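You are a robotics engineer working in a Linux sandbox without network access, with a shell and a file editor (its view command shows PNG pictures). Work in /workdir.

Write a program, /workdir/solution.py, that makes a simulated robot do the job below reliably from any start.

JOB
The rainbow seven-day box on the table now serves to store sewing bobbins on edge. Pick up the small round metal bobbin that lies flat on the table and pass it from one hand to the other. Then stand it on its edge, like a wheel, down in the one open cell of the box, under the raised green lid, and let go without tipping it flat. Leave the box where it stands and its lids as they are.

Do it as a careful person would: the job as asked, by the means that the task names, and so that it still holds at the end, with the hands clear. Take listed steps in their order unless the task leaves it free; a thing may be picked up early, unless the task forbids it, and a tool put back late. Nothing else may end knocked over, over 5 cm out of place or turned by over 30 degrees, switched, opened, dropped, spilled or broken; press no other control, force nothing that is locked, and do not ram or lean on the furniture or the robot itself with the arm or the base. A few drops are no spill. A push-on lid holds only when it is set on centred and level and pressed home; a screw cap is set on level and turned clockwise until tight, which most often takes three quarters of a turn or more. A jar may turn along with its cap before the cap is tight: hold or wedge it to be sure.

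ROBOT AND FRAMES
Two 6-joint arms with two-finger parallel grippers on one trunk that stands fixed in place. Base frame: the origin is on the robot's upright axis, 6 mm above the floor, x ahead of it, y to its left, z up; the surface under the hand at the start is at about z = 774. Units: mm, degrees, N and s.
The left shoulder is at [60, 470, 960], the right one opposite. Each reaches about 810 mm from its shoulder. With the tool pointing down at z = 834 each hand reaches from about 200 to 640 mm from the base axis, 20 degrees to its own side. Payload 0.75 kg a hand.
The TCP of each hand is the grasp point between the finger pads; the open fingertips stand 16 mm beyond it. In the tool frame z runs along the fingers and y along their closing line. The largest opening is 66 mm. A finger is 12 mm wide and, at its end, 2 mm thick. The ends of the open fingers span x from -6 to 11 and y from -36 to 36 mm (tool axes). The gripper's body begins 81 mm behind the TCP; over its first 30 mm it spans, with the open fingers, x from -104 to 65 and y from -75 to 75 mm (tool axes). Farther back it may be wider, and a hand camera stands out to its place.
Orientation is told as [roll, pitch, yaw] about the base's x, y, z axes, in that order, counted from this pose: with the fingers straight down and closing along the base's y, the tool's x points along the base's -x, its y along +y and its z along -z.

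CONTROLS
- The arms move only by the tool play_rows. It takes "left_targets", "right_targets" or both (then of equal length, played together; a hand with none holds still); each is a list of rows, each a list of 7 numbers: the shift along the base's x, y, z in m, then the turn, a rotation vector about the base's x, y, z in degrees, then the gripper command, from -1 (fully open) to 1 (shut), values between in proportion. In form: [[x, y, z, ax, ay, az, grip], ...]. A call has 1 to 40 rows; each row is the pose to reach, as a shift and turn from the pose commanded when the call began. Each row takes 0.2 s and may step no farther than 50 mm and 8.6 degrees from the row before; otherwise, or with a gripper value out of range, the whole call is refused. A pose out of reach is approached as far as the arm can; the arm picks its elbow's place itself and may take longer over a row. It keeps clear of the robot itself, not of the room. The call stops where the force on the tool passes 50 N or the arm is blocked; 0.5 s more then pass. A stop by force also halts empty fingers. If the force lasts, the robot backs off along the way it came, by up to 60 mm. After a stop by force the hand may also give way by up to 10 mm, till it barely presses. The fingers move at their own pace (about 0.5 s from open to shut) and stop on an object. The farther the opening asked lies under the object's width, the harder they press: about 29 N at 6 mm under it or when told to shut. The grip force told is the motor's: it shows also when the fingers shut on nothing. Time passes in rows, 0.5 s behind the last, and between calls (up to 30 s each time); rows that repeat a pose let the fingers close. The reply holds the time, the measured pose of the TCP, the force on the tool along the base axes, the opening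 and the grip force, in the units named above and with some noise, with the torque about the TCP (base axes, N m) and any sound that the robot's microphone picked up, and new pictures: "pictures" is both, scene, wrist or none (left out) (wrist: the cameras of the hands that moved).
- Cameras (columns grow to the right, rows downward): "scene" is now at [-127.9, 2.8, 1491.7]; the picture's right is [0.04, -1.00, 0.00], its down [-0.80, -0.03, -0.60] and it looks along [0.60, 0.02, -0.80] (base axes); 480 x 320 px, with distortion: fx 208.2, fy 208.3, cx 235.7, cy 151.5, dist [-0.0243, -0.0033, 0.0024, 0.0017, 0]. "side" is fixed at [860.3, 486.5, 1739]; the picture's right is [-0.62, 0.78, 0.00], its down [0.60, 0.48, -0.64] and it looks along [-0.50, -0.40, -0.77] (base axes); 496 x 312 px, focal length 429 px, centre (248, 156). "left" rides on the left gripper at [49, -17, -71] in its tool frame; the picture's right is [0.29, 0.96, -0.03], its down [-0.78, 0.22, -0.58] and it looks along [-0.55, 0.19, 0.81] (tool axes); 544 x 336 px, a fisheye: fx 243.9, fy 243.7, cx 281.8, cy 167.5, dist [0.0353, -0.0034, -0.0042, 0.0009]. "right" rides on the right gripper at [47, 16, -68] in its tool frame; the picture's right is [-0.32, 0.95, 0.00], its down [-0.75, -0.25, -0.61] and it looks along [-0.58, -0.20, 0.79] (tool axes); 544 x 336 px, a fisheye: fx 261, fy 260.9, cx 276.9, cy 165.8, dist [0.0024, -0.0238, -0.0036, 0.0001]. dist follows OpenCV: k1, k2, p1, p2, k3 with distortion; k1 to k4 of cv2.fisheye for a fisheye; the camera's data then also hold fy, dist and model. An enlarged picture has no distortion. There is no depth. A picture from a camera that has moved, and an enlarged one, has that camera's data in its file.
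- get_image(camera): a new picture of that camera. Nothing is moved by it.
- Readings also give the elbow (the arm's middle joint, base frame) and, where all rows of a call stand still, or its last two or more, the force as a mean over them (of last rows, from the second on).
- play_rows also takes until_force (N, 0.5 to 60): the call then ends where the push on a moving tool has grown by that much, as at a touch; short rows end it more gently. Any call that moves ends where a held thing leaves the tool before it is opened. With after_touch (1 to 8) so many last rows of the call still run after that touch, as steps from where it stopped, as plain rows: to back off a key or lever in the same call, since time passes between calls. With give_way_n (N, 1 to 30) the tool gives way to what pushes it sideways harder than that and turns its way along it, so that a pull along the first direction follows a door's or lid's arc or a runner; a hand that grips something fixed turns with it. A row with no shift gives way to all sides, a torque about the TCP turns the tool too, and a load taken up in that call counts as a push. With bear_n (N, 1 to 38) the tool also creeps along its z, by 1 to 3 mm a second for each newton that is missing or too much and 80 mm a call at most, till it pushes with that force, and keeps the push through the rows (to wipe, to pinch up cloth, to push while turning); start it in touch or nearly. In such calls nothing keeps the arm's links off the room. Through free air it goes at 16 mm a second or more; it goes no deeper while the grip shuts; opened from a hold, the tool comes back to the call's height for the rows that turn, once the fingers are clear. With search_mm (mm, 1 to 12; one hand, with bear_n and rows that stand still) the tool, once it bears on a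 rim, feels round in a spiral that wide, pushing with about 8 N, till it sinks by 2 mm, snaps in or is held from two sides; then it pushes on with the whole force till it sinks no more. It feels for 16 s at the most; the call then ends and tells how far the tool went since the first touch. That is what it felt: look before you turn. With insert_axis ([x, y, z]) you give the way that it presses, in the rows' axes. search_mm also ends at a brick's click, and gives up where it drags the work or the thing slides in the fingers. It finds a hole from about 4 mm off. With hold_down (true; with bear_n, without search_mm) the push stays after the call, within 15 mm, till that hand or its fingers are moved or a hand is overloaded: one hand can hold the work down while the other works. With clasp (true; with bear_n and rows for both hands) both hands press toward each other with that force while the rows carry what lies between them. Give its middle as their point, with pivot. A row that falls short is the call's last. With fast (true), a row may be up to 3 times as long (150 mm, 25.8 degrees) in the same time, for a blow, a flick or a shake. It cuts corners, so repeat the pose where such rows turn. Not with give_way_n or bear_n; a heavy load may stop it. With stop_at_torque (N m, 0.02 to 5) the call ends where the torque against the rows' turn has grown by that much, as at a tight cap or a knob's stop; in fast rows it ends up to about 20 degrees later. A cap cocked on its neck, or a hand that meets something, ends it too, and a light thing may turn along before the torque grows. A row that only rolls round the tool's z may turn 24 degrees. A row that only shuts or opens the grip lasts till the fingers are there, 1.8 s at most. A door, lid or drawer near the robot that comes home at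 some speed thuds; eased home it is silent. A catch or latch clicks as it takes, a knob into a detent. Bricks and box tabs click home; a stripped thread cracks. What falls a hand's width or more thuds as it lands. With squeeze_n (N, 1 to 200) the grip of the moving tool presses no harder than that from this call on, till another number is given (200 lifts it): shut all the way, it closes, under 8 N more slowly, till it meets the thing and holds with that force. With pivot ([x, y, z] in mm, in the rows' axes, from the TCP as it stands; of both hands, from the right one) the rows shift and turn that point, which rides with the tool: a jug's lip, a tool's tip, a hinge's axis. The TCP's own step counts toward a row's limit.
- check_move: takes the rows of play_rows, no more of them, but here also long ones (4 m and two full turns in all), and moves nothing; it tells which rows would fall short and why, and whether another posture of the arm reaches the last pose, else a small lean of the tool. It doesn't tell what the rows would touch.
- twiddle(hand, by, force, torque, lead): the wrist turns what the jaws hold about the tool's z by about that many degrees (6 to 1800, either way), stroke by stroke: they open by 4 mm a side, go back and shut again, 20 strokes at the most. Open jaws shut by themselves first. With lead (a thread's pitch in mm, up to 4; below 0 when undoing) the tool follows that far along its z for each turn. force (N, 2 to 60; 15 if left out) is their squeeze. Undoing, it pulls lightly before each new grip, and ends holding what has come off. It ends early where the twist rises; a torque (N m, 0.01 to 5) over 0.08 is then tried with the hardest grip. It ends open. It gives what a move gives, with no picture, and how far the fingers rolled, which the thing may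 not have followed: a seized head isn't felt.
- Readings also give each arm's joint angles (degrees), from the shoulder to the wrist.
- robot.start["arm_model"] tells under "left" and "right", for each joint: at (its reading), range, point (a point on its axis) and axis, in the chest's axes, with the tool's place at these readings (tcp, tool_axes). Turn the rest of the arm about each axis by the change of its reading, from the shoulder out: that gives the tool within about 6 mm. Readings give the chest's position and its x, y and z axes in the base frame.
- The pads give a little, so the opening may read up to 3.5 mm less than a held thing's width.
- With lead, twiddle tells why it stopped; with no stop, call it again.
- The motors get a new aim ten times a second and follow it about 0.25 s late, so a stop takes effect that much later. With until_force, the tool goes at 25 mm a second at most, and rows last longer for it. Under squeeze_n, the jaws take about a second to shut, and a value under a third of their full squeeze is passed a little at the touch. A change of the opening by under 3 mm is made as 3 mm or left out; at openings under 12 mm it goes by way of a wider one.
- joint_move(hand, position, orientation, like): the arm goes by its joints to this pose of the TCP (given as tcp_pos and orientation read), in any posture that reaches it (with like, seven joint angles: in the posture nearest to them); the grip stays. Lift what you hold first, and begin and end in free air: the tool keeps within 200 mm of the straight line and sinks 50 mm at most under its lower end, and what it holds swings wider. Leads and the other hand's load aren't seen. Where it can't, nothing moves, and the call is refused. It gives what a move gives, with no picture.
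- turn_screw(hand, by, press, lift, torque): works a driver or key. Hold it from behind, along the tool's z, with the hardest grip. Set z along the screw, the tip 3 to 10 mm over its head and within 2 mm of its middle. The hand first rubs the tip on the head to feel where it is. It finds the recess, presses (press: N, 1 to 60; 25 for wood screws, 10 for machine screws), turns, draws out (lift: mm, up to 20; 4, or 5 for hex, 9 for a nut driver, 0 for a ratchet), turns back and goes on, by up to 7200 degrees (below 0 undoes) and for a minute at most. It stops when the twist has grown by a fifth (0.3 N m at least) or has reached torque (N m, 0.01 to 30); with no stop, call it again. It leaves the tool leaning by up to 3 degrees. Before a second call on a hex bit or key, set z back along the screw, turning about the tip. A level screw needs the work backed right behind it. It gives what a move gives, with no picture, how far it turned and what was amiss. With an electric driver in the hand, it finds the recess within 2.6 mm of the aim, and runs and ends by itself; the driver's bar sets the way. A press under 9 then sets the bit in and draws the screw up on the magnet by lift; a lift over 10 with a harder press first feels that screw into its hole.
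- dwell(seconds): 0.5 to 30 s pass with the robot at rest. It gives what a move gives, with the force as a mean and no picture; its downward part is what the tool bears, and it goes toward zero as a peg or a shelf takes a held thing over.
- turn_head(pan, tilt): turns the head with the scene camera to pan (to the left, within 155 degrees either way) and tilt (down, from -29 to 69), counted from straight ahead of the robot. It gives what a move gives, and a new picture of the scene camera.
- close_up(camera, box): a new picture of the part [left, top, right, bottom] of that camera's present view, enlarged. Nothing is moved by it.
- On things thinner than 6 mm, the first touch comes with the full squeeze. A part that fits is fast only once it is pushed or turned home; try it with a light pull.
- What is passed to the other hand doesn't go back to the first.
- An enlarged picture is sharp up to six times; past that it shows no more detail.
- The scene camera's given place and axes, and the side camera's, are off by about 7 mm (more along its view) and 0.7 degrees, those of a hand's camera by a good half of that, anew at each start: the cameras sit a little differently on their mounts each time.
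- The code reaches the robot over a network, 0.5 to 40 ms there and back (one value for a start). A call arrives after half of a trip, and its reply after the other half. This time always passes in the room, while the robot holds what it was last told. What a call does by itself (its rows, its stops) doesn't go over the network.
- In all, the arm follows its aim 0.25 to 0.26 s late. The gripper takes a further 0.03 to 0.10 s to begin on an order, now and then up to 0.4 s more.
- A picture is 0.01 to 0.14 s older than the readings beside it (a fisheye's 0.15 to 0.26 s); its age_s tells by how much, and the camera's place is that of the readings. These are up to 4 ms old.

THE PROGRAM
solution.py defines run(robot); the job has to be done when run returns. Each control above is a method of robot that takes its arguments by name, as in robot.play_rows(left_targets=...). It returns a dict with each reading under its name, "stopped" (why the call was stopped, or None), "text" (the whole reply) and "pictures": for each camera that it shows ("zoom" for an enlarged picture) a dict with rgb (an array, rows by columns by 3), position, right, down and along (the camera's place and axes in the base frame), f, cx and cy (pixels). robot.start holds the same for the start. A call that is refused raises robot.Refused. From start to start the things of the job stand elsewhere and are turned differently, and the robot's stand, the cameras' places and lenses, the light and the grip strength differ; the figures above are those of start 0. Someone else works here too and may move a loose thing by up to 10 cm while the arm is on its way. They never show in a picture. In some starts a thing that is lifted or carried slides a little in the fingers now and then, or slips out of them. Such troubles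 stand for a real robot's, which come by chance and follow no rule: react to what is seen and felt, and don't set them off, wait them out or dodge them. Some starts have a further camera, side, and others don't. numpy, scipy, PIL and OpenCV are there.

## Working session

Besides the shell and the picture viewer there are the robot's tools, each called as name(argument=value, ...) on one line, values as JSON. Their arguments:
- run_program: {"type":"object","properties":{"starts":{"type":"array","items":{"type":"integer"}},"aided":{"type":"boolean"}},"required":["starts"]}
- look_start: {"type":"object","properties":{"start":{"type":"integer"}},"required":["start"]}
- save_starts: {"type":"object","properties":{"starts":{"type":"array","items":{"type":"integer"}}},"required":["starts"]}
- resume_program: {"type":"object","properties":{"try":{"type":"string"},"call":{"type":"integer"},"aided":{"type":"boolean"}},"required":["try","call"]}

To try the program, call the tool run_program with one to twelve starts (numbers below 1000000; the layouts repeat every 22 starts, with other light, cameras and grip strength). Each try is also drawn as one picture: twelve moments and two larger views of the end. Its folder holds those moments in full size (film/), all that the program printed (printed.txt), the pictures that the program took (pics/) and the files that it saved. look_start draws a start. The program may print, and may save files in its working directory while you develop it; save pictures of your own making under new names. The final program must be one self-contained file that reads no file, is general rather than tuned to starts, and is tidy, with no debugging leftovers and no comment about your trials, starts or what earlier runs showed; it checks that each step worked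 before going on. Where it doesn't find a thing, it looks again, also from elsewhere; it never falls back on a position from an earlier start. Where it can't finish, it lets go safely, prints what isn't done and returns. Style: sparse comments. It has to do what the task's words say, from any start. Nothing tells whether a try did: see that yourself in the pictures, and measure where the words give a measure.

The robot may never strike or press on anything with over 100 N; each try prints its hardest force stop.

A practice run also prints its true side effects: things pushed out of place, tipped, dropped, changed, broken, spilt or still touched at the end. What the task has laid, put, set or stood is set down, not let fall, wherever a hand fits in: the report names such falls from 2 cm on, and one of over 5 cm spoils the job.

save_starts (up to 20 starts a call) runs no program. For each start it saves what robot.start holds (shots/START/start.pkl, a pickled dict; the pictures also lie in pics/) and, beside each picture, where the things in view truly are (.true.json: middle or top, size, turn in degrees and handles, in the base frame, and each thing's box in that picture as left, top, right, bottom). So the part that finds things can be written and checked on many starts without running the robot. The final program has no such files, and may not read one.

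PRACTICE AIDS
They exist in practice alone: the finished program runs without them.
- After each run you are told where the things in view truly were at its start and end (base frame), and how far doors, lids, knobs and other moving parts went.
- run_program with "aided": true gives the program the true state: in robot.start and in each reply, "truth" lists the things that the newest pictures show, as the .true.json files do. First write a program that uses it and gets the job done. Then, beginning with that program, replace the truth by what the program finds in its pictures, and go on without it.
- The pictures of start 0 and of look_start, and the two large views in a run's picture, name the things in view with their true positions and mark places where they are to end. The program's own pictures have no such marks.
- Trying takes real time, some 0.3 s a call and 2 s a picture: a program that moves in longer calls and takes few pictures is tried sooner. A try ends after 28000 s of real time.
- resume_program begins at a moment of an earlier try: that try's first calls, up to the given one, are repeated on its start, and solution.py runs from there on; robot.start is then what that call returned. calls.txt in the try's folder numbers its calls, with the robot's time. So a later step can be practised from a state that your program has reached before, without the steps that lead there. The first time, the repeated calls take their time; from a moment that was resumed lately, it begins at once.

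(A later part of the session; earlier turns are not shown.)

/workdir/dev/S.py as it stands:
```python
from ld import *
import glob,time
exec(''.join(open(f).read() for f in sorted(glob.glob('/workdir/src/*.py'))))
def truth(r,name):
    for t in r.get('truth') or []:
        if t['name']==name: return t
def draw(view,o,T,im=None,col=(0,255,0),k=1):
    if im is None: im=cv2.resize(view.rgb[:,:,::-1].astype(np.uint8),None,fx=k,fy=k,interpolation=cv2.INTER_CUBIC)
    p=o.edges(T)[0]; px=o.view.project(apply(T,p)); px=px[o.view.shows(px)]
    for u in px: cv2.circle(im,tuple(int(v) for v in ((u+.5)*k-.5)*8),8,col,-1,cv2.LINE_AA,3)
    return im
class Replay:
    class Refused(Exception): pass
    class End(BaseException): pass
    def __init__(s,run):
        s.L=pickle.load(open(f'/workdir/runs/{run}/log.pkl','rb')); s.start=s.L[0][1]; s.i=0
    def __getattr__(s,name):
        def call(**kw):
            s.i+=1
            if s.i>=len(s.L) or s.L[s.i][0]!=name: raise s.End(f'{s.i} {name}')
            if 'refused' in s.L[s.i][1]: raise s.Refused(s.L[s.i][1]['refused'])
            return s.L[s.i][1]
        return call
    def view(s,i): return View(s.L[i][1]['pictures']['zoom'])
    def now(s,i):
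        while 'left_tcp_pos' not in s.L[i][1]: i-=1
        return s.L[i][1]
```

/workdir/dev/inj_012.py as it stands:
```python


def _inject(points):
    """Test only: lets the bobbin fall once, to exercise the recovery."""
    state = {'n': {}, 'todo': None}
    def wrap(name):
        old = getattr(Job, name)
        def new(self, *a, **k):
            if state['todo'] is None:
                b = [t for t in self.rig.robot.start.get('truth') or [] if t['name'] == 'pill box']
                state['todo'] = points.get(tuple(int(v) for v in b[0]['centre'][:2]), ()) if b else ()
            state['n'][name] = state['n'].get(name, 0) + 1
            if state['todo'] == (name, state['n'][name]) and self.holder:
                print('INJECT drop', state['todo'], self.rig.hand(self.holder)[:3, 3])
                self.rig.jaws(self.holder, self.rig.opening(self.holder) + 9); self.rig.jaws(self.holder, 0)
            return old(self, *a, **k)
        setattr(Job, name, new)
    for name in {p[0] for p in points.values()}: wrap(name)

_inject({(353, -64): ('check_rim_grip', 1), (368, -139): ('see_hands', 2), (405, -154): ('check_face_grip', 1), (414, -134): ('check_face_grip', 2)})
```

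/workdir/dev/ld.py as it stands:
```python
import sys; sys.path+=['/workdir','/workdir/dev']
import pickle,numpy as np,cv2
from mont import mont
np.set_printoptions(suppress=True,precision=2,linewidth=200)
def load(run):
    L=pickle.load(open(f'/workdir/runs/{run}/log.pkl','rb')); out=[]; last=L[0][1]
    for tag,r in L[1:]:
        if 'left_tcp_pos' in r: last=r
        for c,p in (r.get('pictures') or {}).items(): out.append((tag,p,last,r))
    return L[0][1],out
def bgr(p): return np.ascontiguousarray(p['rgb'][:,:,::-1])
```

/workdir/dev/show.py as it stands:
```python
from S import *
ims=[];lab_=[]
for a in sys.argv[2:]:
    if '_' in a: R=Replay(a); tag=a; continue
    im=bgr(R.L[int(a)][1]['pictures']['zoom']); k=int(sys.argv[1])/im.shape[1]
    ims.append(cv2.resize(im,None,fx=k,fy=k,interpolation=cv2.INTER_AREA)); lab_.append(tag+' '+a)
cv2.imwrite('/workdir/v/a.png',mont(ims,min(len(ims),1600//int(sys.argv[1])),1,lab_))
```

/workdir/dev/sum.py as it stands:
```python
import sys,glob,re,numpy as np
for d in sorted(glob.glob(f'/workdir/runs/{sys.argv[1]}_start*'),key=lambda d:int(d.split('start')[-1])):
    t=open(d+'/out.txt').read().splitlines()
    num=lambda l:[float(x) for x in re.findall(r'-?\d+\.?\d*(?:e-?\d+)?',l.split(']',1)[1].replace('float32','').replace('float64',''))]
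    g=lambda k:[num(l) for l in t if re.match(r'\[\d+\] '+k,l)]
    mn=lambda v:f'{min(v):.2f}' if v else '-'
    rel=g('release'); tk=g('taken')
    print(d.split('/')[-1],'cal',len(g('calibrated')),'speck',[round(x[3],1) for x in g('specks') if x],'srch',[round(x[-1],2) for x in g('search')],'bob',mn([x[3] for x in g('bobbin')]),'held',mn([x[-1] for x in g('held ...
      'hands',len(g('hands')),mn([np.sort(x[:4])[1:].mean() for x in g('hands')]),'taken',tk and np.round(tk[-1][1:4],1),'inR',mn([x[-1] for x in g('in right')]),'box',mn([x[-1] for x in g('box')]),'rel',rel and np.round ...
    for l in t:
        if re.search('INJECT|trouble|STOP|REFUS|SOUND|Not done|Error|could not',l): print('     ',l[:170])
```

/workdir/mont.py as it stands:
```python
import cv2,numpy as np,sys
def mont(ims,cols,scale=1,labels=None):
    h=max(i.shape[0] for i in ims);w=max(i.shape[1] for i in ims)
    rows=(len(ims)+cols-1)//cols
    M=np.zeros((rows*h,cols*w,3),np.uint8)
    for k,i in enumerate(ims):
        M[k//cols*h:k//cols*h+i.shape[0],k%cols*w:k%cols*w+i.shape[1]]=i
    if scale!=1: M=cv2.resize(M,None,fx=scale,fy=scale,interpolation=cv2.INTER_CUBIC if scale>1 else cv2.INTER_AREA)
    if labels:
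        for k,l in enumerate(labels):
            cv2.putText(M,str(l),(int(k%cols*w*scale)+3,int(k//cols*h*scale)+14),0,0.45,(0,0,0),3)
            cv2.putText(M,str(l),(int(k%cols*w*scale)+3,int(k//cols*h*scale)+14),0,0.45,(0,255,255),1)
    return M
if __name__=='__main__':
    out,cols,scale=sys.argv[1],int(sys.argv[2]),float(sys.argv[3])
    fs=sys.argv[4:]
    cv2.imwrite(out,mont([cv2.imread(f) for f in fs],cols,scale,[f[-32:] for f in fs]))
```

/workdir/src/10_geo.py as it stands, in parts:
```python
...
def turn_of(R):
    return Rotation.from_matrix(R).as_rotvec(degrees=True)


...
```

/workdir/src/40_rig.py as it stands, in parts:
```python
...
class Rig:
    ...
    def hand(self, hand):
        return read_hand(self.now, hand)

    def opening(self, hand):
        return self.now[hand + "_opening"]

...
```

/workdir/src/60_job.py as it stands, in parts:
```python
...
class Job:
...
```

run_program(starts=[51,73,41,80,44,40])

```text
start 51: the program ran to its end; ended at 165 s after 102 calls; force stops 0; side effects: none; picture: runs/014_start51/film.png
truly, at the start (base frame, mm): bobbin middle [483.0, 322.0, 785.0], turned -3.0 degrees; thursday cell of the pill box top [522.0, -11.0, 781.0], turned 115.0 degrees; thursday lid of the pill box middle [491.0, -25.0, 820.0], turned to 125.0 degrees (shut 0.0, open 125.0); sunday lid of the pill box middle [490.0, 60.0, 803.0], turned to -0.0 degrees (shut 0.0, open 125.0); saturday lid of the pill box middle [501.0, 37.0, 803.0], turned to -0.0 degrees (shut 0.0, open 125.0); friday lid of the pill box middle [512.0, 13.0, 803.0], turned to -0.0 degrees (shut 0.0, open 125.0); wednesday lid of the pill box middle [534.0, -34.0, 803.0], turned to -0.0 degrees (shut 0.0, open 125.0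); pill box middle [522.0, -11.0, 790.0], turned 115.0 degrees; tuesday lid of the pill box middle [545.0, -58.0, 803.0], turned to -0.0 degrees (shut 0.0, open 125.0); monday lid of the pill box middle [556.0, -81.0, 803.0], turned to -0.0 degrees (shut 0.0, open 125.0); sugar loaf slice middle [567.0, 478.0, 795.0], turned -82.0 degrees; saucer middle [567.0, 478.0, 788.0], turned -104.0 degrees; copper jug middle [751.0, 507.0, 860.0], turned 14.0 degrees; sugar hammer middle [570.0, 648.0, 790.0], turned -39.0 degrees
truly, at the end (base frame, mm): bobbin middle [529.0, -9.0, 793.0], turned -65.0 degrees; thursday cell of the pill box top [523.0, -10.0, 781.0], turned 115.0 degrees; sugar loaf slice middle [567.0, 478.0, 795.0], turned -82.0 degrees; saucer middle [567.0, 478.0, 788.0], turned -104.0 degrees
truly, parts that move: thursday lid of the pill box turns from 0 (shut) to 125 (open) degrees: 125 at the start, 125 to 125 on the way, 125 at the end; sunday lid of the pill box turns from 0 (shut) to 125 (open) degrees: -0 at the start, -0 to -0 on the way, -0 at the end; saturday lid of the pill box turns from 0 (shut) to 125 (open) degrees: -0 at the start, -0 to -0 on the way, -0 at the end; friday lid of the pill box turns from 0 (shut) to 125 (open) degrees: -0 at the start, -0 to -0 on the way, -0 at the end; wednesday lid of the pill box turns from 0 (shut) to 125 (open) degrees: -0 at the start, -0 to -0 on the way, -0 at the end; tuesday lid of the pill box turns from 0 (shut) to 125 (open) degrees: -0 at the start, -0 to -0 on the way, -0 at the end; monday lid of the pill box turns from 0 (shut) to 125 (open) degrees: -0 at the start, -0 to -0 on the way, -0 at the end
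[102] The bobbin was passed from the left hand to the right and stands on its edge in the open cell.

start 73: the program ran to its end; ended at 135 s after 87 calls; force stops 0; side effects: none; picture: runs/014_start73/film.png
truly, at the start (base frame, mm): bobbin middle [483.0, 322.0, 785.0], turned -3.0 degrees; thursday cell of the pill box top [522.0, -11.0, 781.0], turned 115.0 degrees; thursday lid of the pill box middle [491.0, -25.0, 820.0], turned to 125.0 degrees (shut 0.0, open 125.0); friday lid of the pill box middle [512.0, 13.0, 803.0], turned to -0.0 degrees (shut 0.0, open 125.0); saturday lid of the pill box middle [501.0, 37.0, 803.0], turned to -0.0 degrees (shut 0.0, open 125.0); wednesday lid of the pill box middle [534.0, -34.0, 803.0], turned to -0.0 degrees (shut 0.0, open 125.0); sunday lid of the pill box middle [490.0, 60.0, 803.0], turned to -0.0 degrees (shut 0.0, open 125.0); tuesday lid of the pill box middle [545.0, -57.0, 803.0], turned to -0.0 degrees (shut 0.0, open 125.0); pill box middle [522.0, -11.0, 790.0], turned 115.0 degrees; monday lid of the pill box middle [556.0, -81.0, 803.0], turned to -0.0 degrees (shut 0.0, open 125.0); sugar loaf slice middle [567.0, 478.0, 795.0], turned -82.0 degrees; saucer middle [567.0, 478.0, 788.0], turned -104.0 degrees; sugar hammer middle [570.0, 648.0, 790.0], turned -39.0 degrees; copper jug middle [751.0, 508.0, 860.0], turned 14.0 degrees
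truly, at the end (base frame, mm): bobbin middle [528.0, -5.0, 793.0], turned -65.0 degrees; thursday cell of the pill box top [522.0, -11.0, 781.0], turned 115.0 degrees; sugar loaf slice middle [567.0, 478.0, 795.0], turned -82.0 degrees; saucer middle [567.0, 478.0, 788.0], turned -104.0 degrees
truly, parts that move: thursday lid of the pill box turns from 0 (shut) to 125 (open) degrees: 125 at the start, 125 to 125 on the way, 125 at the end; friday lid of the pill box turns from 0 (shut) to 125 (open) degrees: -0 at the start, -0 to -0 on the way, -0 at the end; saturday lid of the pill box turns from 0 (shut) to 125 (open) degrees: -0 at the start, -0 to -0 on the way, -0 at the end; wednesday lid of the pill box turns from 0 (shut) to 125 (open) degrees: -0 at the start, -0 to -0 on the way, -0 at the end; sunday lid of the pill box turns from 0 (shut) to 125 (open) degrees: -0 at the start, -0 to -0 on the way, -0 at the end; tuesday lid of the pill box turns from 0 (shut) to 125 (open) degrees: -0 at the start, -0 to -0 on the way, -0 at the end; monday lid of the pill box turns from 0 (shut) to 125 (open) degrees: -0 at the start, -0 to -0 on the way, -0 at the end
[87] The bobbin was passed from the left hand to the right and stands on its edge in the open cell.

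start 41: the program ran to its end; ended at 120 s after 83 calls; force stops 0; side effects: none; picture: runs/014_start41/film.png
truly, at the start (base frame, mm): bobbin middle [359.0, 175.0, 791.0], turned -125.0 degrees; thursday cell of the pill box top [536.0, -48.0, 787.0], turned -90.0 degrees; sugar loaf slice middle [499.0, 351.0, 804.0], turned -92.0 degrees; saucer middle [499.0, 351.0, 795.0], turned -112.0 degrees; sunday lid of the pill box middle [535.0, -126.0, 810.0], turned to -0.0 degrees (shut 0.0, open 125.0); saturday lid of the pill box middle [536.0, -100.0, 810.0], turned to -0.0 degrees (shut 0.0, open 125.0); friday lid of the pill box middle [536.0, -74.0, 810.0], turned to -0.0 degrees (shut 0.0, open 125.0); wednesday lid of the pill box middle [536.0, -22.0, 810.0], turned to -0.0 degrees (shut 0.0, open 125.0); thursday lid of the pill box middle [571.0, -48.0, 827.0], turned to 125.0 degrees (shut 0.0, open 125.0); pill box middle [536.0, -48.0, 797.0], turned -90.0 degrees; tuesday lid of the pill box middle [536.0, 4.0, 810.0], turned to -0.0 degrees (shut 0.0, open 125.0); monday lid of the pill box middle [536.0, 30.0, 810.0], turned to -0.0 degrees (shut 0.0, open 125.0); copper jug middle [671.0, 366.0, 867.0], turned 45.0 degrees; sugar hammer middle [568.0, 485.0, 796.0], turned 7.0 degrees
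truly, at the end (base frame, mm): bobbin middle [539.0, -46.0, 799.0], turned -95.0 degrees; thursday cell of the pill box top [536.0, -49.0, 787.0], turned -90.0 degrees; sugar loaf slice middle [499.0, 351.0, 804.0], turned -92.0 degrees; saucer middle [499.0, 351.0, 795.0], turned -112.0 degrees; sugar hammer middle [568.0, 485.0, 796.0], turned 7.0 degrees; sugar breaking block middle [528.0, 653.0, 815.0], turned -26.0 degrees; copper jug middle [671.0, 366.0, 867.0], turned 45.0 degrees
truly, parts that move: sunday lid of the pill box turns from 0 (shut) to 125 (open) degrees: -0 at the start, -0 to -0 on the way, -0 at the end; saturday lid of the pill box turns from 0 (shut) to 125 (open) degrees: -0 at the start, -0 to -0 on the way, -0 at the end; friday lid of the pill box turns from 0 (shut) to 125 (open) degrees: -0 at the start, -0 to -0 on the way, -0 at the end; wednesday lid of the pill box turns from 0 (shut) to 125 (open) degrees: -0 at the start, -0 to -0 on the way, -0 at the end; thursday lid of the pill box turns from 0 (shut) to 125 (open) degrees: 125 at the start, 125 to 125 on the way, 125 at the end; tuesday lid of the pill box turns from 0 (shut) to 125 (open) degrees: -0 at the start, -0 to -0 on the way, -0 at the end; monday lid of the pill box turns from 0 (shut) to 125 (open) degrees: -0 at the start, -0 to -0 on the way, -0 at the end
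[83] The bobbin was passed from the left hand to the right and stands on its edge in the open cell.

start 80: the program ran to its end; ended at 130 s after 88 calls; force stops 0; side effects: none; picture: runs/014_start80/film.png
truly, at the start (base frame, mm): bobbin middle [543.0, 188.0, 794.0], turned -50.0 degrees; thursday cell of the pill box top [518.0, -68.0, 790.0], turned -59.0 degrees; monday lid of the pill box middle [477.0, -2.0, 812.0], turned to -0.0 degrees (shut 0.0, open 125.0); tuesday lid of the pill box middle [490.0, -24.0, 812.0], turned to -0.0 degrees (shut 0.0, open 125.0); wednesday lid of the pill box middle [504.0, -47.0, 812.0], turned to -0.0 degrees (shut 0.0, open 125.0); friday lid of the pill box middle [531.0, -91.0, 812.0], turned to -0.0 degrees (shut 0.0, open 125.0); thursday lid of the pill box middle [547.0, -51.0, 829.0], turned to 125.0 degrees (shut 0.0, open 125.0); pill box middle [518.0, -68.0, 799.0], turned -59.0 degrees; saturday lid of the pill box middle [544.0, -113.0, 812.0], turned to -0.0 degrees (shut 0.0, open 125.0); sunday lid of the pill box middle [558.0, -135.0, 812.0], turned to -0.0 degrees (shut 0.0, open 125.0); sugar loaf slice middle [576.0, 338.0, 805.0], turned -85.0 degrees; saucer middle [576.0, 338.0, 797.0], turned -107.0 degrees; sugar hammer middle [589.0, 471.0, 799.0], turned 6.0 degrees; copper jug middle [774.0, 338.0, 869.0], turned 30.0 degrees
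truly, at the end (base frame, mm): bobbin middle [521.0, -67.0, 802.0], turned -58.0 degrees; thursday cell of the pill box top [518.0, -68.0, 790.0], turned -59.0 degrees; sugar loaf slice middle [576.0, 338.0, 805.0], turned -85.0 degrees; saucer middle [576.0, 338.0, 797.0], turned -107.0 degrees; sugar hammer middle [589.0, 471.0, 799.0], turned 6.0 degrees; sugar breaking block middle [575.0, 677.0, 817.0], turned -57.0 degrees
truly, parts that move: monday lid of the pill box turns from 0 (shut) to 125 (open) degrees: -0 at the start, -0 to -0 on the way, -0 at the end; tuesday lid of the pill box turns from 0 (shut) to 125 (open) degrees: -0 at the start, -0 to -0 on the way, -0 at the end; wednesday lid of the pill box turns from 0 (shut) to 125 (open) degrees: -0 at the start, -0 to -0 on the way, -0 at the end; friday lid of the pill box turns from 0 (shut) to 125 (open) degrees: -0 at the start, -0 to -0 on the way, -0 at the end; thursday lid of the pill box turns from 0 (shut) to 125 (open) degrees: 125 at the start, 125 to 125 on the way, 125 at the end; saturday lid of the pill box turns from 0 (shut) to 125 (open) degrees: -0 at the start, -0 to -0 on the way, -0 at the end; sunday lid of the pill box turns from 0 (shut) to 125 (open) degrees: -0 at the start, -0 to -0 on the way, -0 at the end
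[88] The bobbin was passed from the left hand to the right and stands on its edge in the open cell.

start 44: the program ran to its end; ended at 137 s after 90 calls; force stops 0; side effects: none; picture: runs/014_start44/film.png
truly, at the start (base frame, mm): bobbin middle [489.0, 149.0, 779.0], turned -174.0 degrees; thursday cell of the pill box top [443.0, -8.0, 776.0], turned 44.0 degrees; monday lid of the pill box middle [387.0, -63.0, 798.0], turned to -0.0 degrees (shut 0.0, open 125.0); thursday lid of the pill box middle [419.0, 16.0, 815.0], turned to 125.0 degrees (shut 0.0, open 125.0); tuesday lid of the pill box middle [406.0, -45.0, 798.0], turned to -0.0 degrees (shut 0.0, open 125.0); wednesday lid of the pill box middle [424.0, -27.0, 798.0], turned to -0.0 degrees (shut 0.0, open 125.0); friday lid of the pill box middle [462.0, 9.0, 798.0], turned to -0.0 degrees (shut 0.0, open 125.0); saturday lid of the pill box middle [481.0, 27.0, 798.0], turned to -0.0 degrees (shut 0.0, open 125.0); sunday lid of the pill box middle [500.0, 45.0, 798.0], turned to -0.0 degrees (shut 0.0, open 125.0); pill box middle [443.0, -8.0, 785.0], turned 44.0 degrees; sugar loaf slice middle [557.0, 247.0, 792.0], turned -91.0 degrees; saucer middle [557.0, 247.0, 783.0], turned -112.0 degrees
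truly, at the end (base frame, mm): bobbin middle [444.0, -7.0, 788.0], turned -136.0 degrees; thursday cell of the pill box top [442.0, -9.0, 776.0], turned 44.0 degrees; sugar loaf slice middle [557.0, 247.0, 792.0], turned -91.0 degrees; saucer middle [557.0, 247.0, 783.0], turned -112.0 degrees; sugar hammer middle [602.0, 404.0, 785.0], turned 8.0 degrees; sugar breaking block middle [603.0, 591.0, 803.0], turned -63.0 degrees; monday lid of the pill box middle [386.0, -63.0, 798.0], turned to -0.0 degrees (shut 0.0, open 125.0)
truly, parts that move: monday lid of the pill box turns from 0 (shut) to 125 (open) degrees: -0 at the start, -0 to -0 on the way, -0 at the end; thursday lid of the pill box turns from 0 (shut) to 125 (open) degrees: 125 at the start, 125 to 125 on the way, 125 at the end; tuesday lid of the pill box turns from 0 (shut) to 125 (open) degrees: -0 at the start, -0 to -0 on the way, -0 at the end; wednesday lid of the pill box turns from 0 (shut) to 125 (open) degrees: -0 at the start, -0 to -0 on the way, -0 at the end; friday lid of the pill box turns from 0 (shut) to 125 (open) degrees: -0 at the start, -0 to -0 on the way, -0 at the end; saturday lid of the pill box turns from 0 (shut) to 125 (open) degrees: -0 at the start, -0 to -0 on the way, -0 at the end; sunday lid of the pill box turns from 0 (shut) to 125 (open) degrees: -0 at the start, -0 to -0 on the way, -0 at the end
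[90] The bobbin was passed from the left hand to the right and stands on its edge in the open cell.

start 40: the program ran to its end; ended at 136 s after 87 calls; force stops 0; side effects: none; picture: runs/014_start40/film.png
truly, at the start (base frame, mm): bobbin middle [508.0, 164.0, 776.0], turned 33.0 degrees; thursday cell of the pill box top [422.0, 34.0, 773.0], turned 20.0 degrees; monday lid of the pill box middle [349.0, 7.0, 795.0], turned to -0.0 degrees (shut 0.0, open 125.0); tuesday lid of the pill box middle [373.0, 16.0, 795.0], turned to -0.0 degrees (shut 0.0, open 125.0); wednesday lid of the pill box middle [398.0, 24.0, 795.0], turned to -0.0 degrees (shut 0.0, open 125.0); thursday lid of the pill box middle [410.0, 66.0, 812.0], turned to 125.0 degrees (shut 0.0, open 125.0); friday lid of the pill box middle [447.0, 42.0, 795.0], turned to -0.0 degrees (shut 0.0, open 125.0); pill box middle [422.0, 34.0, 782.0], turned 20.0 degrees; saturday lid of the pill box middle [471.0, 51.0, 795.0], turned to -0.0 degrees (shut 0.0, open 125.0); sunday lid of the pill box middle [495.0, 60.0, 795.0], turned to -0.0 degrees (shut 0.0, open 125.0); sugar loaf slice middle [562.0, 349.0, 787.0], turned -92.0 degrees; saucer middle [562.0, 349.0, 780.0], turned -114.0 degrees; sugar hammer middle [611.0, 477.0, 782.0], turned 14.0 degrees; copper jug middle [738.0, 280.0, 852.0], turned -24.0 degrees
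truly, at the end (base frame, mm): bobbin middle [420.0, 35.0, 785.0], turned 16.0 degrees; thursday cell of the pill box top [422.0, 35.0, 773.0], turned 20.0 degrees; sugar loaf slice middle [562.0, 349.0, 787.0], turned -92.0 degrees; saucer middle [562.0, 349.0, 780.0], turned -114.0 degrees; thursday lid of the pill box middle [410.0, 67.0, 812.0], turned to 125.0 degrees (shut 0.0, open 125.0); sugar hammer middle [611.0, 477.0, 782.0], turned 14.0 degrees; sugar breaking block middle [572.0, 656.0, 800.0], turned -54.0 degrees
truly, parts that move: monday lid of the pill box turns from 0 (shut) to 125 (open) degrees: -0 at the start, -0 to -0 on the way, -0 at the end; tuesday lid of the pill box turns from 0 (shut) to 125 (open) degrees: -0 at the start, -0 to -0 on the way, -0 at the end; wednesday lid of the pill box turns from 0 (shut) to 125 (open) degrees: -0 at the start, -0 to -0 on the way, -0 at the end; thursday lid of the pill box turns from 0 (shut) to 125 (open) degrees: 125 at the start, 125 to 125 on the way, 125 at the end; friday lid of the pill box turns from 0 (shut) to 125 (open) degrees: -0 at the start, -0 to -0 on the way, -0 at the end; saturday lid of the pill box turns from 0 (shut) to 125 (open) degrees: -0 at the start, -0 to -0 on the way, -0 at the end; sunday lid of the pill box turns from 0 (shut) to 125 (open) degrees: -0 at the start, -0 to -0 on the way, -0 at the end
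[87] The bobbin was passed from the left hand to the right and stands on its edge in the open cell.
```

```bash
cd /workdir && python3 dev/sum.py 014; for s in 51 73 44; do grep -E "plan|  off \[.*\] \[.*\] \[|release" runs/014_start$s/out.txt | tail -n +2 | cut -c1-130; done
```

```text
014_start40 cal 2 speck [6.0] srch [0.82] bob 0.90 held 0.86 hands 5 0.69 taken [3.3 0.6 0.9] inR 0.66 box 0.47 rel [-1.1  0.6 -9.6] chk 0.75
014_start41 cal 2 speck [6.4] srch [0.93] bob 0.87 held 0.92 hands 5 0.74 taken [ 1.2 -0.2 -0.7] inR 0.84 box 0.72 rel [ 0.1  1.  -9.6] chk 0.92
014_start44 cal 2 speck [4.6] srch [0.79] bob 0.88 held 0.95 hands 5 0.85 taken [-0.7  0.5 -0.1] inR 0.77 box 0.46 rel [  0.7  -0.4 -11.1] chk 0.85
014_start51 cal 2 speck [5.4, 5.5] srch [0.88, 0.87] bob 0.87 held 0.88 hands 5 0.84 taken [ 0.8  0.6 -0.6] inR 0.76 box 0.50 rel [ 0.6 -7.6 -9. ] chk 0.83
      [26] Going on after a trouble: the bobbin is no longer where it was seen.
014_start73 cal 2 speck [5.8] srch [0.89] bob 0.85 held 0.80 hands 5 0.78 taken [0.  0.4 1.1] inR 0.76 box 0.54 rel [ 0.6 -6.6 -8.7] chk 0.80
014_start80 cal 2 speck [5.2] srch [0.79] bob 0.85 held 0.85 hands 5 0.86 taken [0.7 0.  1. ] inR 0.71 box 0.71 rel [ 0.8  1.6 -9.3] chk 0.96
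[79] plan 7.03 [-0.97 -0.07 -0.25] [ 0.26 -0.25 -0.93] (array([1.4 , 3.01]), np.float64(15.511549722680224))
[85]  off [ 0.56  0.92 41.88] [1.4  3.01] [ 41.  60.  33.  12.  68. -78.]
[88]  off [-0.12  1.14 26.34] [1.4  3.01] [ 41.  61.  36.  13.  66. -79.]
[90]  off [ 0.85  0.41 13.81] [1.4  3.01] [ 41.  62.  36.  13.  64. -79.]
[92]  off [-0.07  0.9   4.49] [1.4  3.01] [ 41.  62.  37.  13.  63. -79.]
[94]  off [ 0.54 -0.11  0.61] [1.4  3.01] [ 41.  62.  38.  13.  62. -79.]
[94] release [ 0.55 -7.59 -9.  ] [-0.06  0.98 -0.21]
[64] plan 6.85 [-0.97 -0.07 -0.25] [ 0.26 -0.25 -0.93] (array([1.6 , 3.52]), np.float64(16.274101827176686))
[70]  off [ 0.15  1.5  42.66] [1.6  3.52] [ 41.  61.  31.  12.  70. -78.]
[73]  off [ 0.63  0.24 30.58] [1.6  3.52] [ 41.  61.  34.  13.  67. -79.]
[75]  off [ 0.23  0.94 13.01] [1.6  3.52] [ 41.  62.  36.  13.  65. -79.]
[77]  off [0.26 1.17 4.63] [1.6  3.52] [ 41.  62.  36.  14.  64. -80.]
[79]  off [0.49 1.22 0.94] [1.6  3.52] [ 41.  62.  37.  14.  63. -80.]
[79] release [ 0.58 -6.61 -8.73] [-0.02  0.98 -0.19]
[68] plan 1.02 [-0.98  0.   -0.17] [ 0.17  0.   -0.98] (array([1.9 , 7.61]), 20)
[73]  off [ 1.51 -1.75 43.02] [1.9  7.61] [52. 51. 51. -6. 67. 11.]
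[76]  off [ 0.02  0.1  30.85] [1.9  7.61] [52. 51. 53. -6. 65. 10.]
[78]  off [-1.82 -1.58  9.23] [1.9  7.61] [52. 53. 53. -6. 63. 11.]
[80]  off [-1.53 -0.92  2.12] [1.9  7.61] [52. 54. 53. -6. 63. 11.]
[82]  off [ 0.69 -0.41 -0.5 ] [1.9  7.61] [52. 54. 54. -6. 61. 11.]
[82] release [  0.69  -0.4  -11.14] [-0.01  1.    0.01]
```

View /workdir/runs/014_start73/film.png

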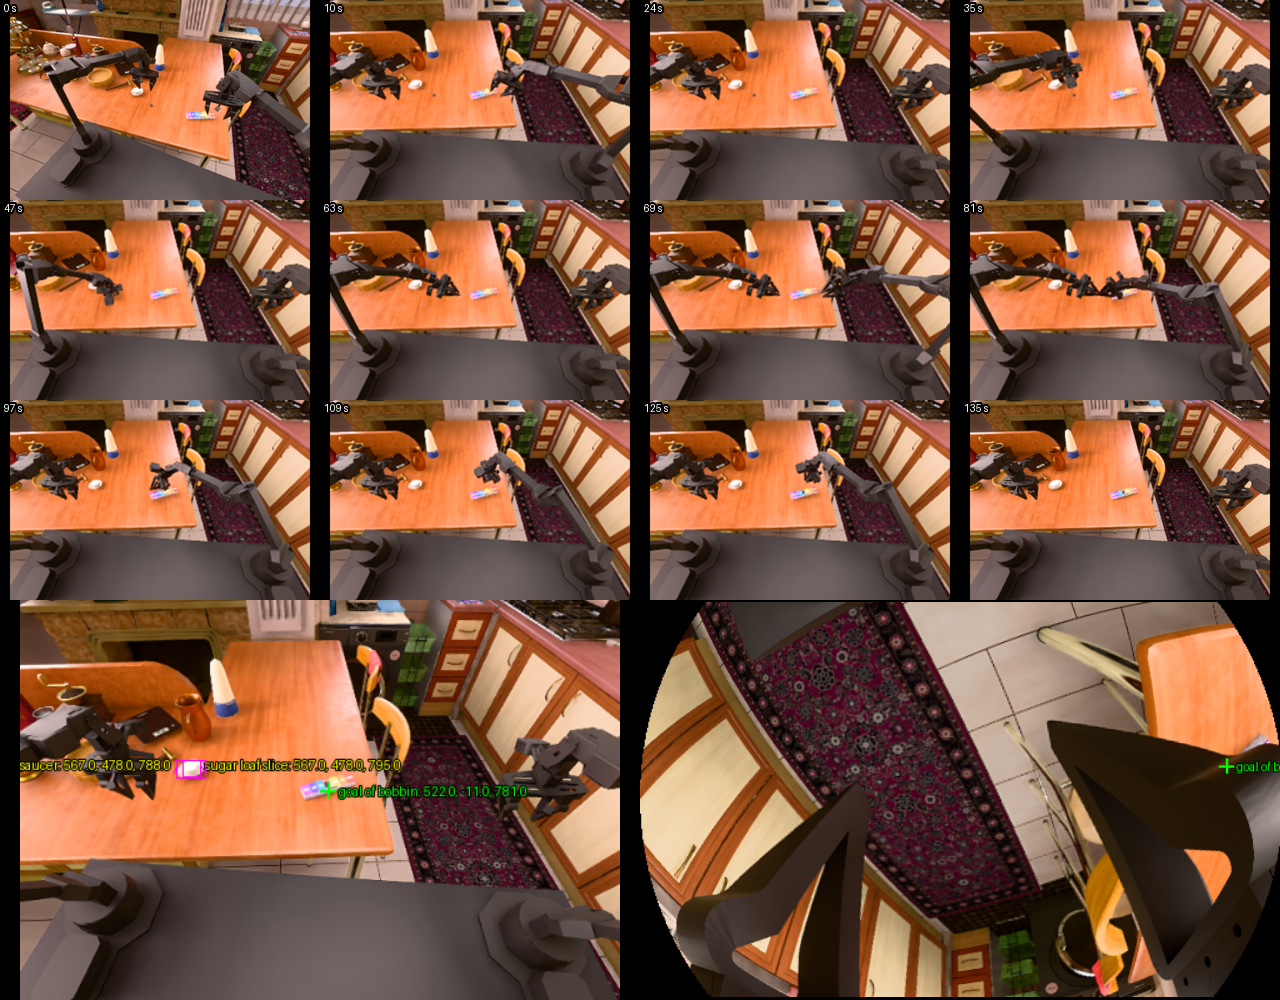

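```bash
cd /workdir && grep -E "hands|  off|taken|in right|box \[" runs/014_start40/out.txt | cut -c1-130 | head -19; for s in 44 51 73; do grep -E "box \[" runs/014_start$s/out.txt | awk '{printf "%s%s ", $1, $NF=="]"?$(NF-1):$NF}'; echo; done; cd dev; python3 show.py 400 014_start40 $(grep hands ../runs/014_start40/out.txt | tail -3 | sed 's/\].*//; s/\[//' | awk '{print $1-1, $1}') $(grep "in right" ../runs/014_start40/out.txt | head -2 | sed 's/\].*//; s/\[//')
```

```text
[22] box [427.88  32.86 803.16] [-0.02 -0.02  1.  ] [22.26  0.47]
[43] hands [0.28 0.68 0.86 0.67] [19.22 -0.15  6.13] [-2.33 -0.44 -4.6 ] [ 0.46 -0.02 -0.89]
[43]  off [ 16.6    9.26 -52.52] [ 53.  35.  91. 105.  35. -32.]
[46] hands [0.59 0.44 0.93 0.57] [18.32 -7.95  8.36] [-2.2  -0.24 -5.37] [ 0.53 -0.09 -0.84]
[46]  off [ -2.41   3.01 -18.01] [ 53.  45.  86. 128.  47. -54.]
[49] hands [0.64 0.21 0.9  0.54] [19.9  -3.59  5.92] [-1.43 -0.34 -5.8 ] [ 0.46 -0.07 -0.89]
[49]  off [  0.44   2.01 -14.  ] [ 53.  51.  83. 137.  59. -64.]
[52] hands [0.68 0.21 0.97 0.6 ] [19.59 -3.2   5.9 ] [-1.42 -0.34 -5.88] [ 0.47 -0.06 -0.88]
[52]  off [-1.29  0.75 -0.68] [ 54.  53.  79. 137.  57. -63.]
[55] hands [0.87 0.21 0.93 0.64] [18.34 -7.17  5.87] [-4.77  0.95 -2.99] [ 0.48 -0.1  -0.87]
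[55] taken 10.2 [3.29 0.6  0.94] [ 0.04  1.   -0.07]
[58] in right 9.9 [2.63 0.83 1.72] [0.38 0.97 0.66]
[64] box [412.39  43.22 800.92] [ 0.04 -0.05  1.  ] [17.98  0.82]
[65] in right 9.9 [2.6  0.48 2.1 ] [0.06 1.35 0.89]
[67] box [413.79  40.03 796.56] [ 0.03 -0.07  1.  ] [17.94  0.94]
[69] in right 9.9 [2.58 0.52 2.17] [0.06 1.42 0.89]
[70] box [415.96  37.81 797.81] [ 0.04 -0.08  1.  ] [17.66  0.92]
[70]  off [-2.6   1.94 41.31] [1.48 8.05] [ 58.  50.  55. -10.  58.  45.]
[72] in right 9.9 [2.74 0.64 1.64] [0.19 0.87 0.87]
[22]0.46] [67]0.79] [70]0.96] [73]0.79] [76]0.62] [78]0.53] [80]0.54] [82]0.56] [87]0.89] 
[78]0.92] [82]0.95] [85]0.91] [88]0.78] [90]0.67] [92]0.52] [94]0.5 [99]0.74] 
[63]0.63] [67]0.85] [70]0.9 [73]0.93] [75]0.85] [77]0.76] [79]0.54] [84]0.89] 
```

View /workdir/v/a.png

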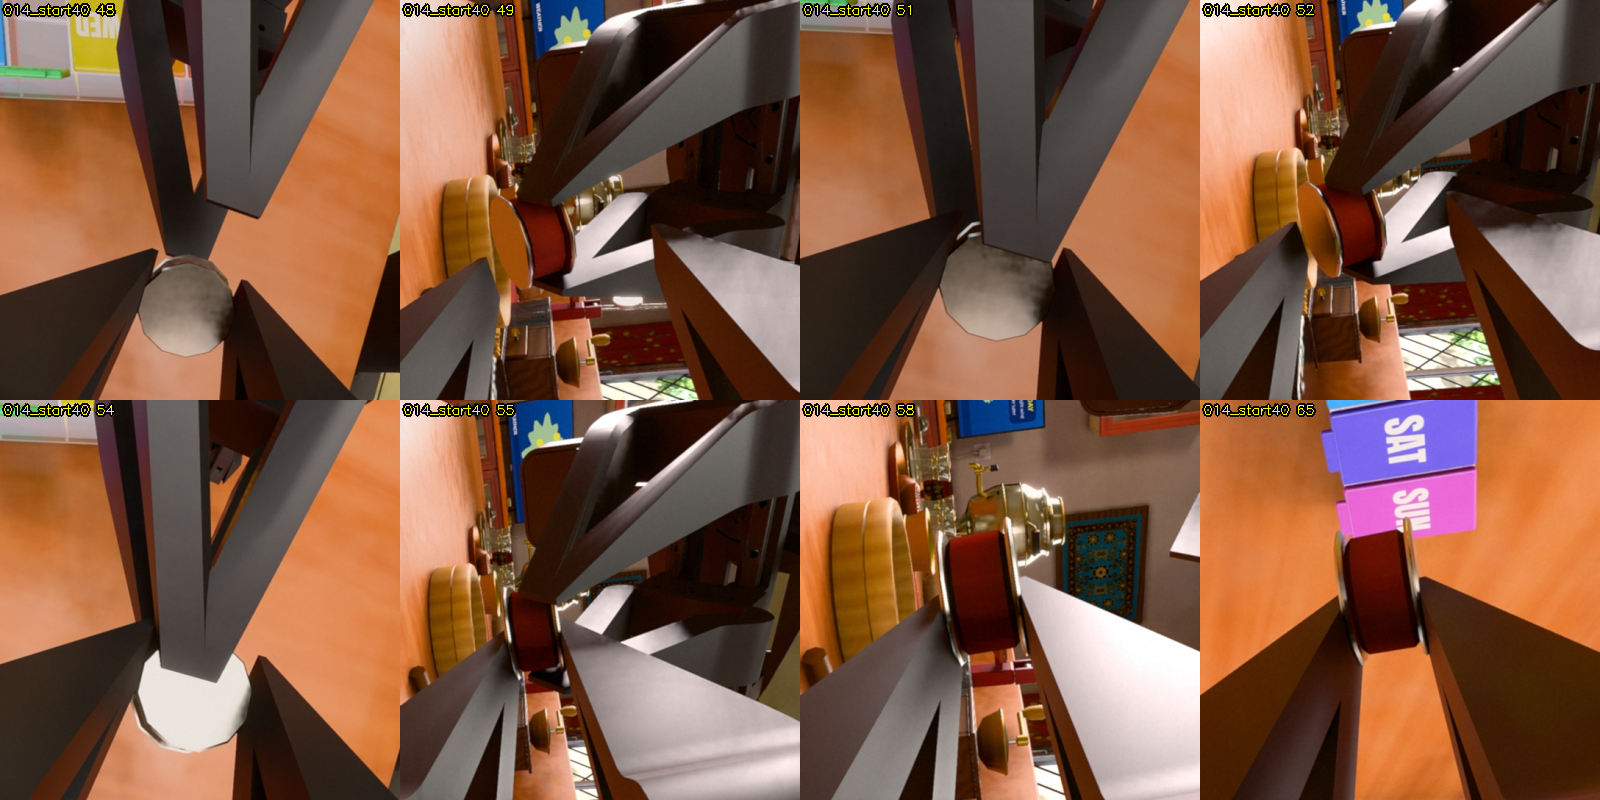

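```bash
cd /workdir/dev && cat > grab2.py <<'E'
from ld import *
import glob,io,contextlib,os
src,inj=sys.argv[1:3]
for runname in sys.argv[3:]:
    ns={}
    exec(open('S.py').read().replace('/workdir/src',src),ns)
    R=ns['Replay'](runname); out=[]; Job=ns['Job']; old=Job.see_hands
    def new(self,giver,span):
        h=self.held.copy(); r=old(self,giver,span); rig=self.rig
        out.append(dict(run=runname,i=R.i,giver=giver,span=span,held=h,after=r[0],held2=self.held.copy(),L=rig.hand('left'),R=rig.hand('right'),mounts=[rig.mounts[k] for k in ns['HANDS']],ops=[rig.opening(k) for k in ns['HANDS']],pics=[R.L[R.i-k][1]['pictures']['zoom'] for k in (1,0)]))
        return r
    Job.see_hands=new
    if inj!='-': exec(open(inj).read(),ns)
    try:
        with contextlib.redirect_stdout(io.StringIO()): ns['run'](R)
    except ns['Replay'].End as e: print('end',e)
    os.makedirs('hx',exist_ok=True); pickle.dump(out,open(f'hx/{runname}.pkl','wb')); print(len(out))
E
(python3 grab2.py /workdir/keep/src_v2 - $(cd ../runs; ls -d 011_*); python3 grab2.py /workdir/keep/src_v2 inj_012.py $(cd ../runs; ls -d 012_*)) | tr '\n' ' ' &
(python3 grab2.py /workdir/keep/src_v3 inj_013.py $(cd ../runs; ls -d 013_*); python3 grab2.py /workdir/keep/src_v4 - $(cd ../runs; ls -d 014_*)) | tr '\n' ' '; wait
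cat > t28.py <<'E'
from S import *
np.set_printoptions(suppress=True,precision=0,linewidth=200)
for f in sorted(glob.glob('hx/*.pkl')):
    D=pickle.load(open(f,'rb'))[-5:]
    print(f[3:-4].replace('start',''),*[str(np.rint(turn_of(d['after'][:3,:3]@d['L'][:3,:3].T)).astype(int).tolist()).replace(' ','') for d in D],'shift',D[-2]['after'][:3,3]-D[-2]['L'][:3,3],'axis %.0f->%.0f'%tuple(np.degrees(np.arcsin(abs(d['held2'][0,2]))) for d in D[-2:]))
E
echo; python3 t28.py
```

```text
5 5 7 5 6 5 5 5 5 5 5 5 5 5 5 5 5 5 5 7 5 5 7 10 9 
011_45 [-3,-2,0] [-4,-1,0] [-3,-1,0] [-4,-1,0] [-5,0,0] shift [-6.  2. -7.] axis 28->29
011_47 [-1,2,2] [-2,2,2] [-2,2,2] [-3,2,2] [-1,1,2] shift [-2.  1. -0.] axis 27->27
011_48 [0,-6,-4] [-2,-5,-3] [-3,-5,-2] [-2,-5,-2] [0,-6,-2] shift [-11.  -2. -12.] axis 29->31
011_49 [1,1,-5] [0,2,-5] [1,2,-5] [-1,2,-5] [2,0,-4] shift [ 7. -8.  2.] axis 19->17
011_50 [0,-3,-1] [0,-2,-1] [0,-3,-1] [0,-3,-1] [0,-3,-1] shift [-5. -4. -5.] axis 26->23
011_52 [1,5,-2] [1,5,-2] [2,5,-2] [1,5,-2] [3,4,-1] shift [19. -5. 19.] axis 26->24
011_54 [-4,-1,0] [-3,0,1] [-4,0,1] [-4,0,0] [-4,-1,1] shift [-10.   6. -10.] axis 26->25
011_55 [-1,7,2] [-1,7,2] [-1,7,2] [0,6,3] [0,6,3] shift [ 5.  0. 12.] axis 19->20
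011_56 [0,1,-6] [0,1,-5] [0,1,-5] [0,1,-5] [1,0,-4] shift [ 2. -8.  1.] axis 25->26
011_58 [2,-3,-5] [1,-2,-5] [1,-1,-5] [0,-1,-5] [1,-2,-4] shift [-4. -2. -7.] axis 19->18
012_13 [-2,3,-2] [-2,3,-1] [-2,3,-1] [-1,2,-1] [-1,2,-1] shift [10. -7. 13.] axis 19->18
012_15 [2,2,-3] [2,2,-3] [2,2,-3] [2,1,-3] [3,1,-3] shift [10. -8.  8.] axis 22->19
012_16 [2,0,0] [2,0,0] [1,0,0] [1,0,0] [1,0,0] shift [-13.  -1. -11.] axis 19->17
012_17 [-2,2,3] [-2,2,3] [-2,2,3] [-2,2,3] [0,0,3] shift [7. 1. 6.] axis 33->35
013_16 [3,0,0] [1,0,0] [1,0,0] [1,0,0] [1,0,0] shift [-13.  -1. -11.] axis 23->23
013_18 [13,-2,-1] [15,-5,-1] [0,3,-5] [1,1,-5] [-1,3,-5] shift [17. -7.  7.] axis 23->26
013_20 [1,5,1] [2,3,2] [3,3,3] [2,3,2] [3,2,2] shift [19. -6. 10.] axis 20->19
013_21 [-1,2,1] [-2,3,1] [-1,3,1] [-2,3,1] [-2,3,1] shift [16. -3. 10.] axis 25->26
013_7 [-2,-1,-1] [-2,-1,0] [-1,-1,1] [-2,-1,0] [-1,-1,1] shift [15. -2. 10.] axis 26->21
014_40 [11,-2,-1] [17,-9,-1] [36,-11,-4] [31,-10,-1] [25,-12,0] shift [20. -3.  6.] axis 28->29
014_41 [2,-1,-4] [2,-3,-3] [1,-2,-3] [1,-2,-3] [2,-2,-3] shift [20. -4. 14.] axis 29->33
014_44 [4,-4,-7] [-1,-5,-7] [-1,-4,-7] [-2,-4,-7] [-2,-4,-7] shift [-32.  -4. -26.] axis 30->30
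014_51 [-1,-1,1] [-1,-1,1] [-1,-1,1] [0,-1,1] [1,-1,2] shift [14. -1.  9.] axis 21->21
014_73 [-1,-1,1] [-2,-1,1] [-1,-1,1] [-1,-1,0] [0,-2,2] shift [14. -1. 10.] axis 20->23
014_80 [3,-2,-5] [1,-2,-5] [1,-2,-5] [2,-2,-4] [2,-2,-4] shift [-4. -3. -6.] axis 21->21
```

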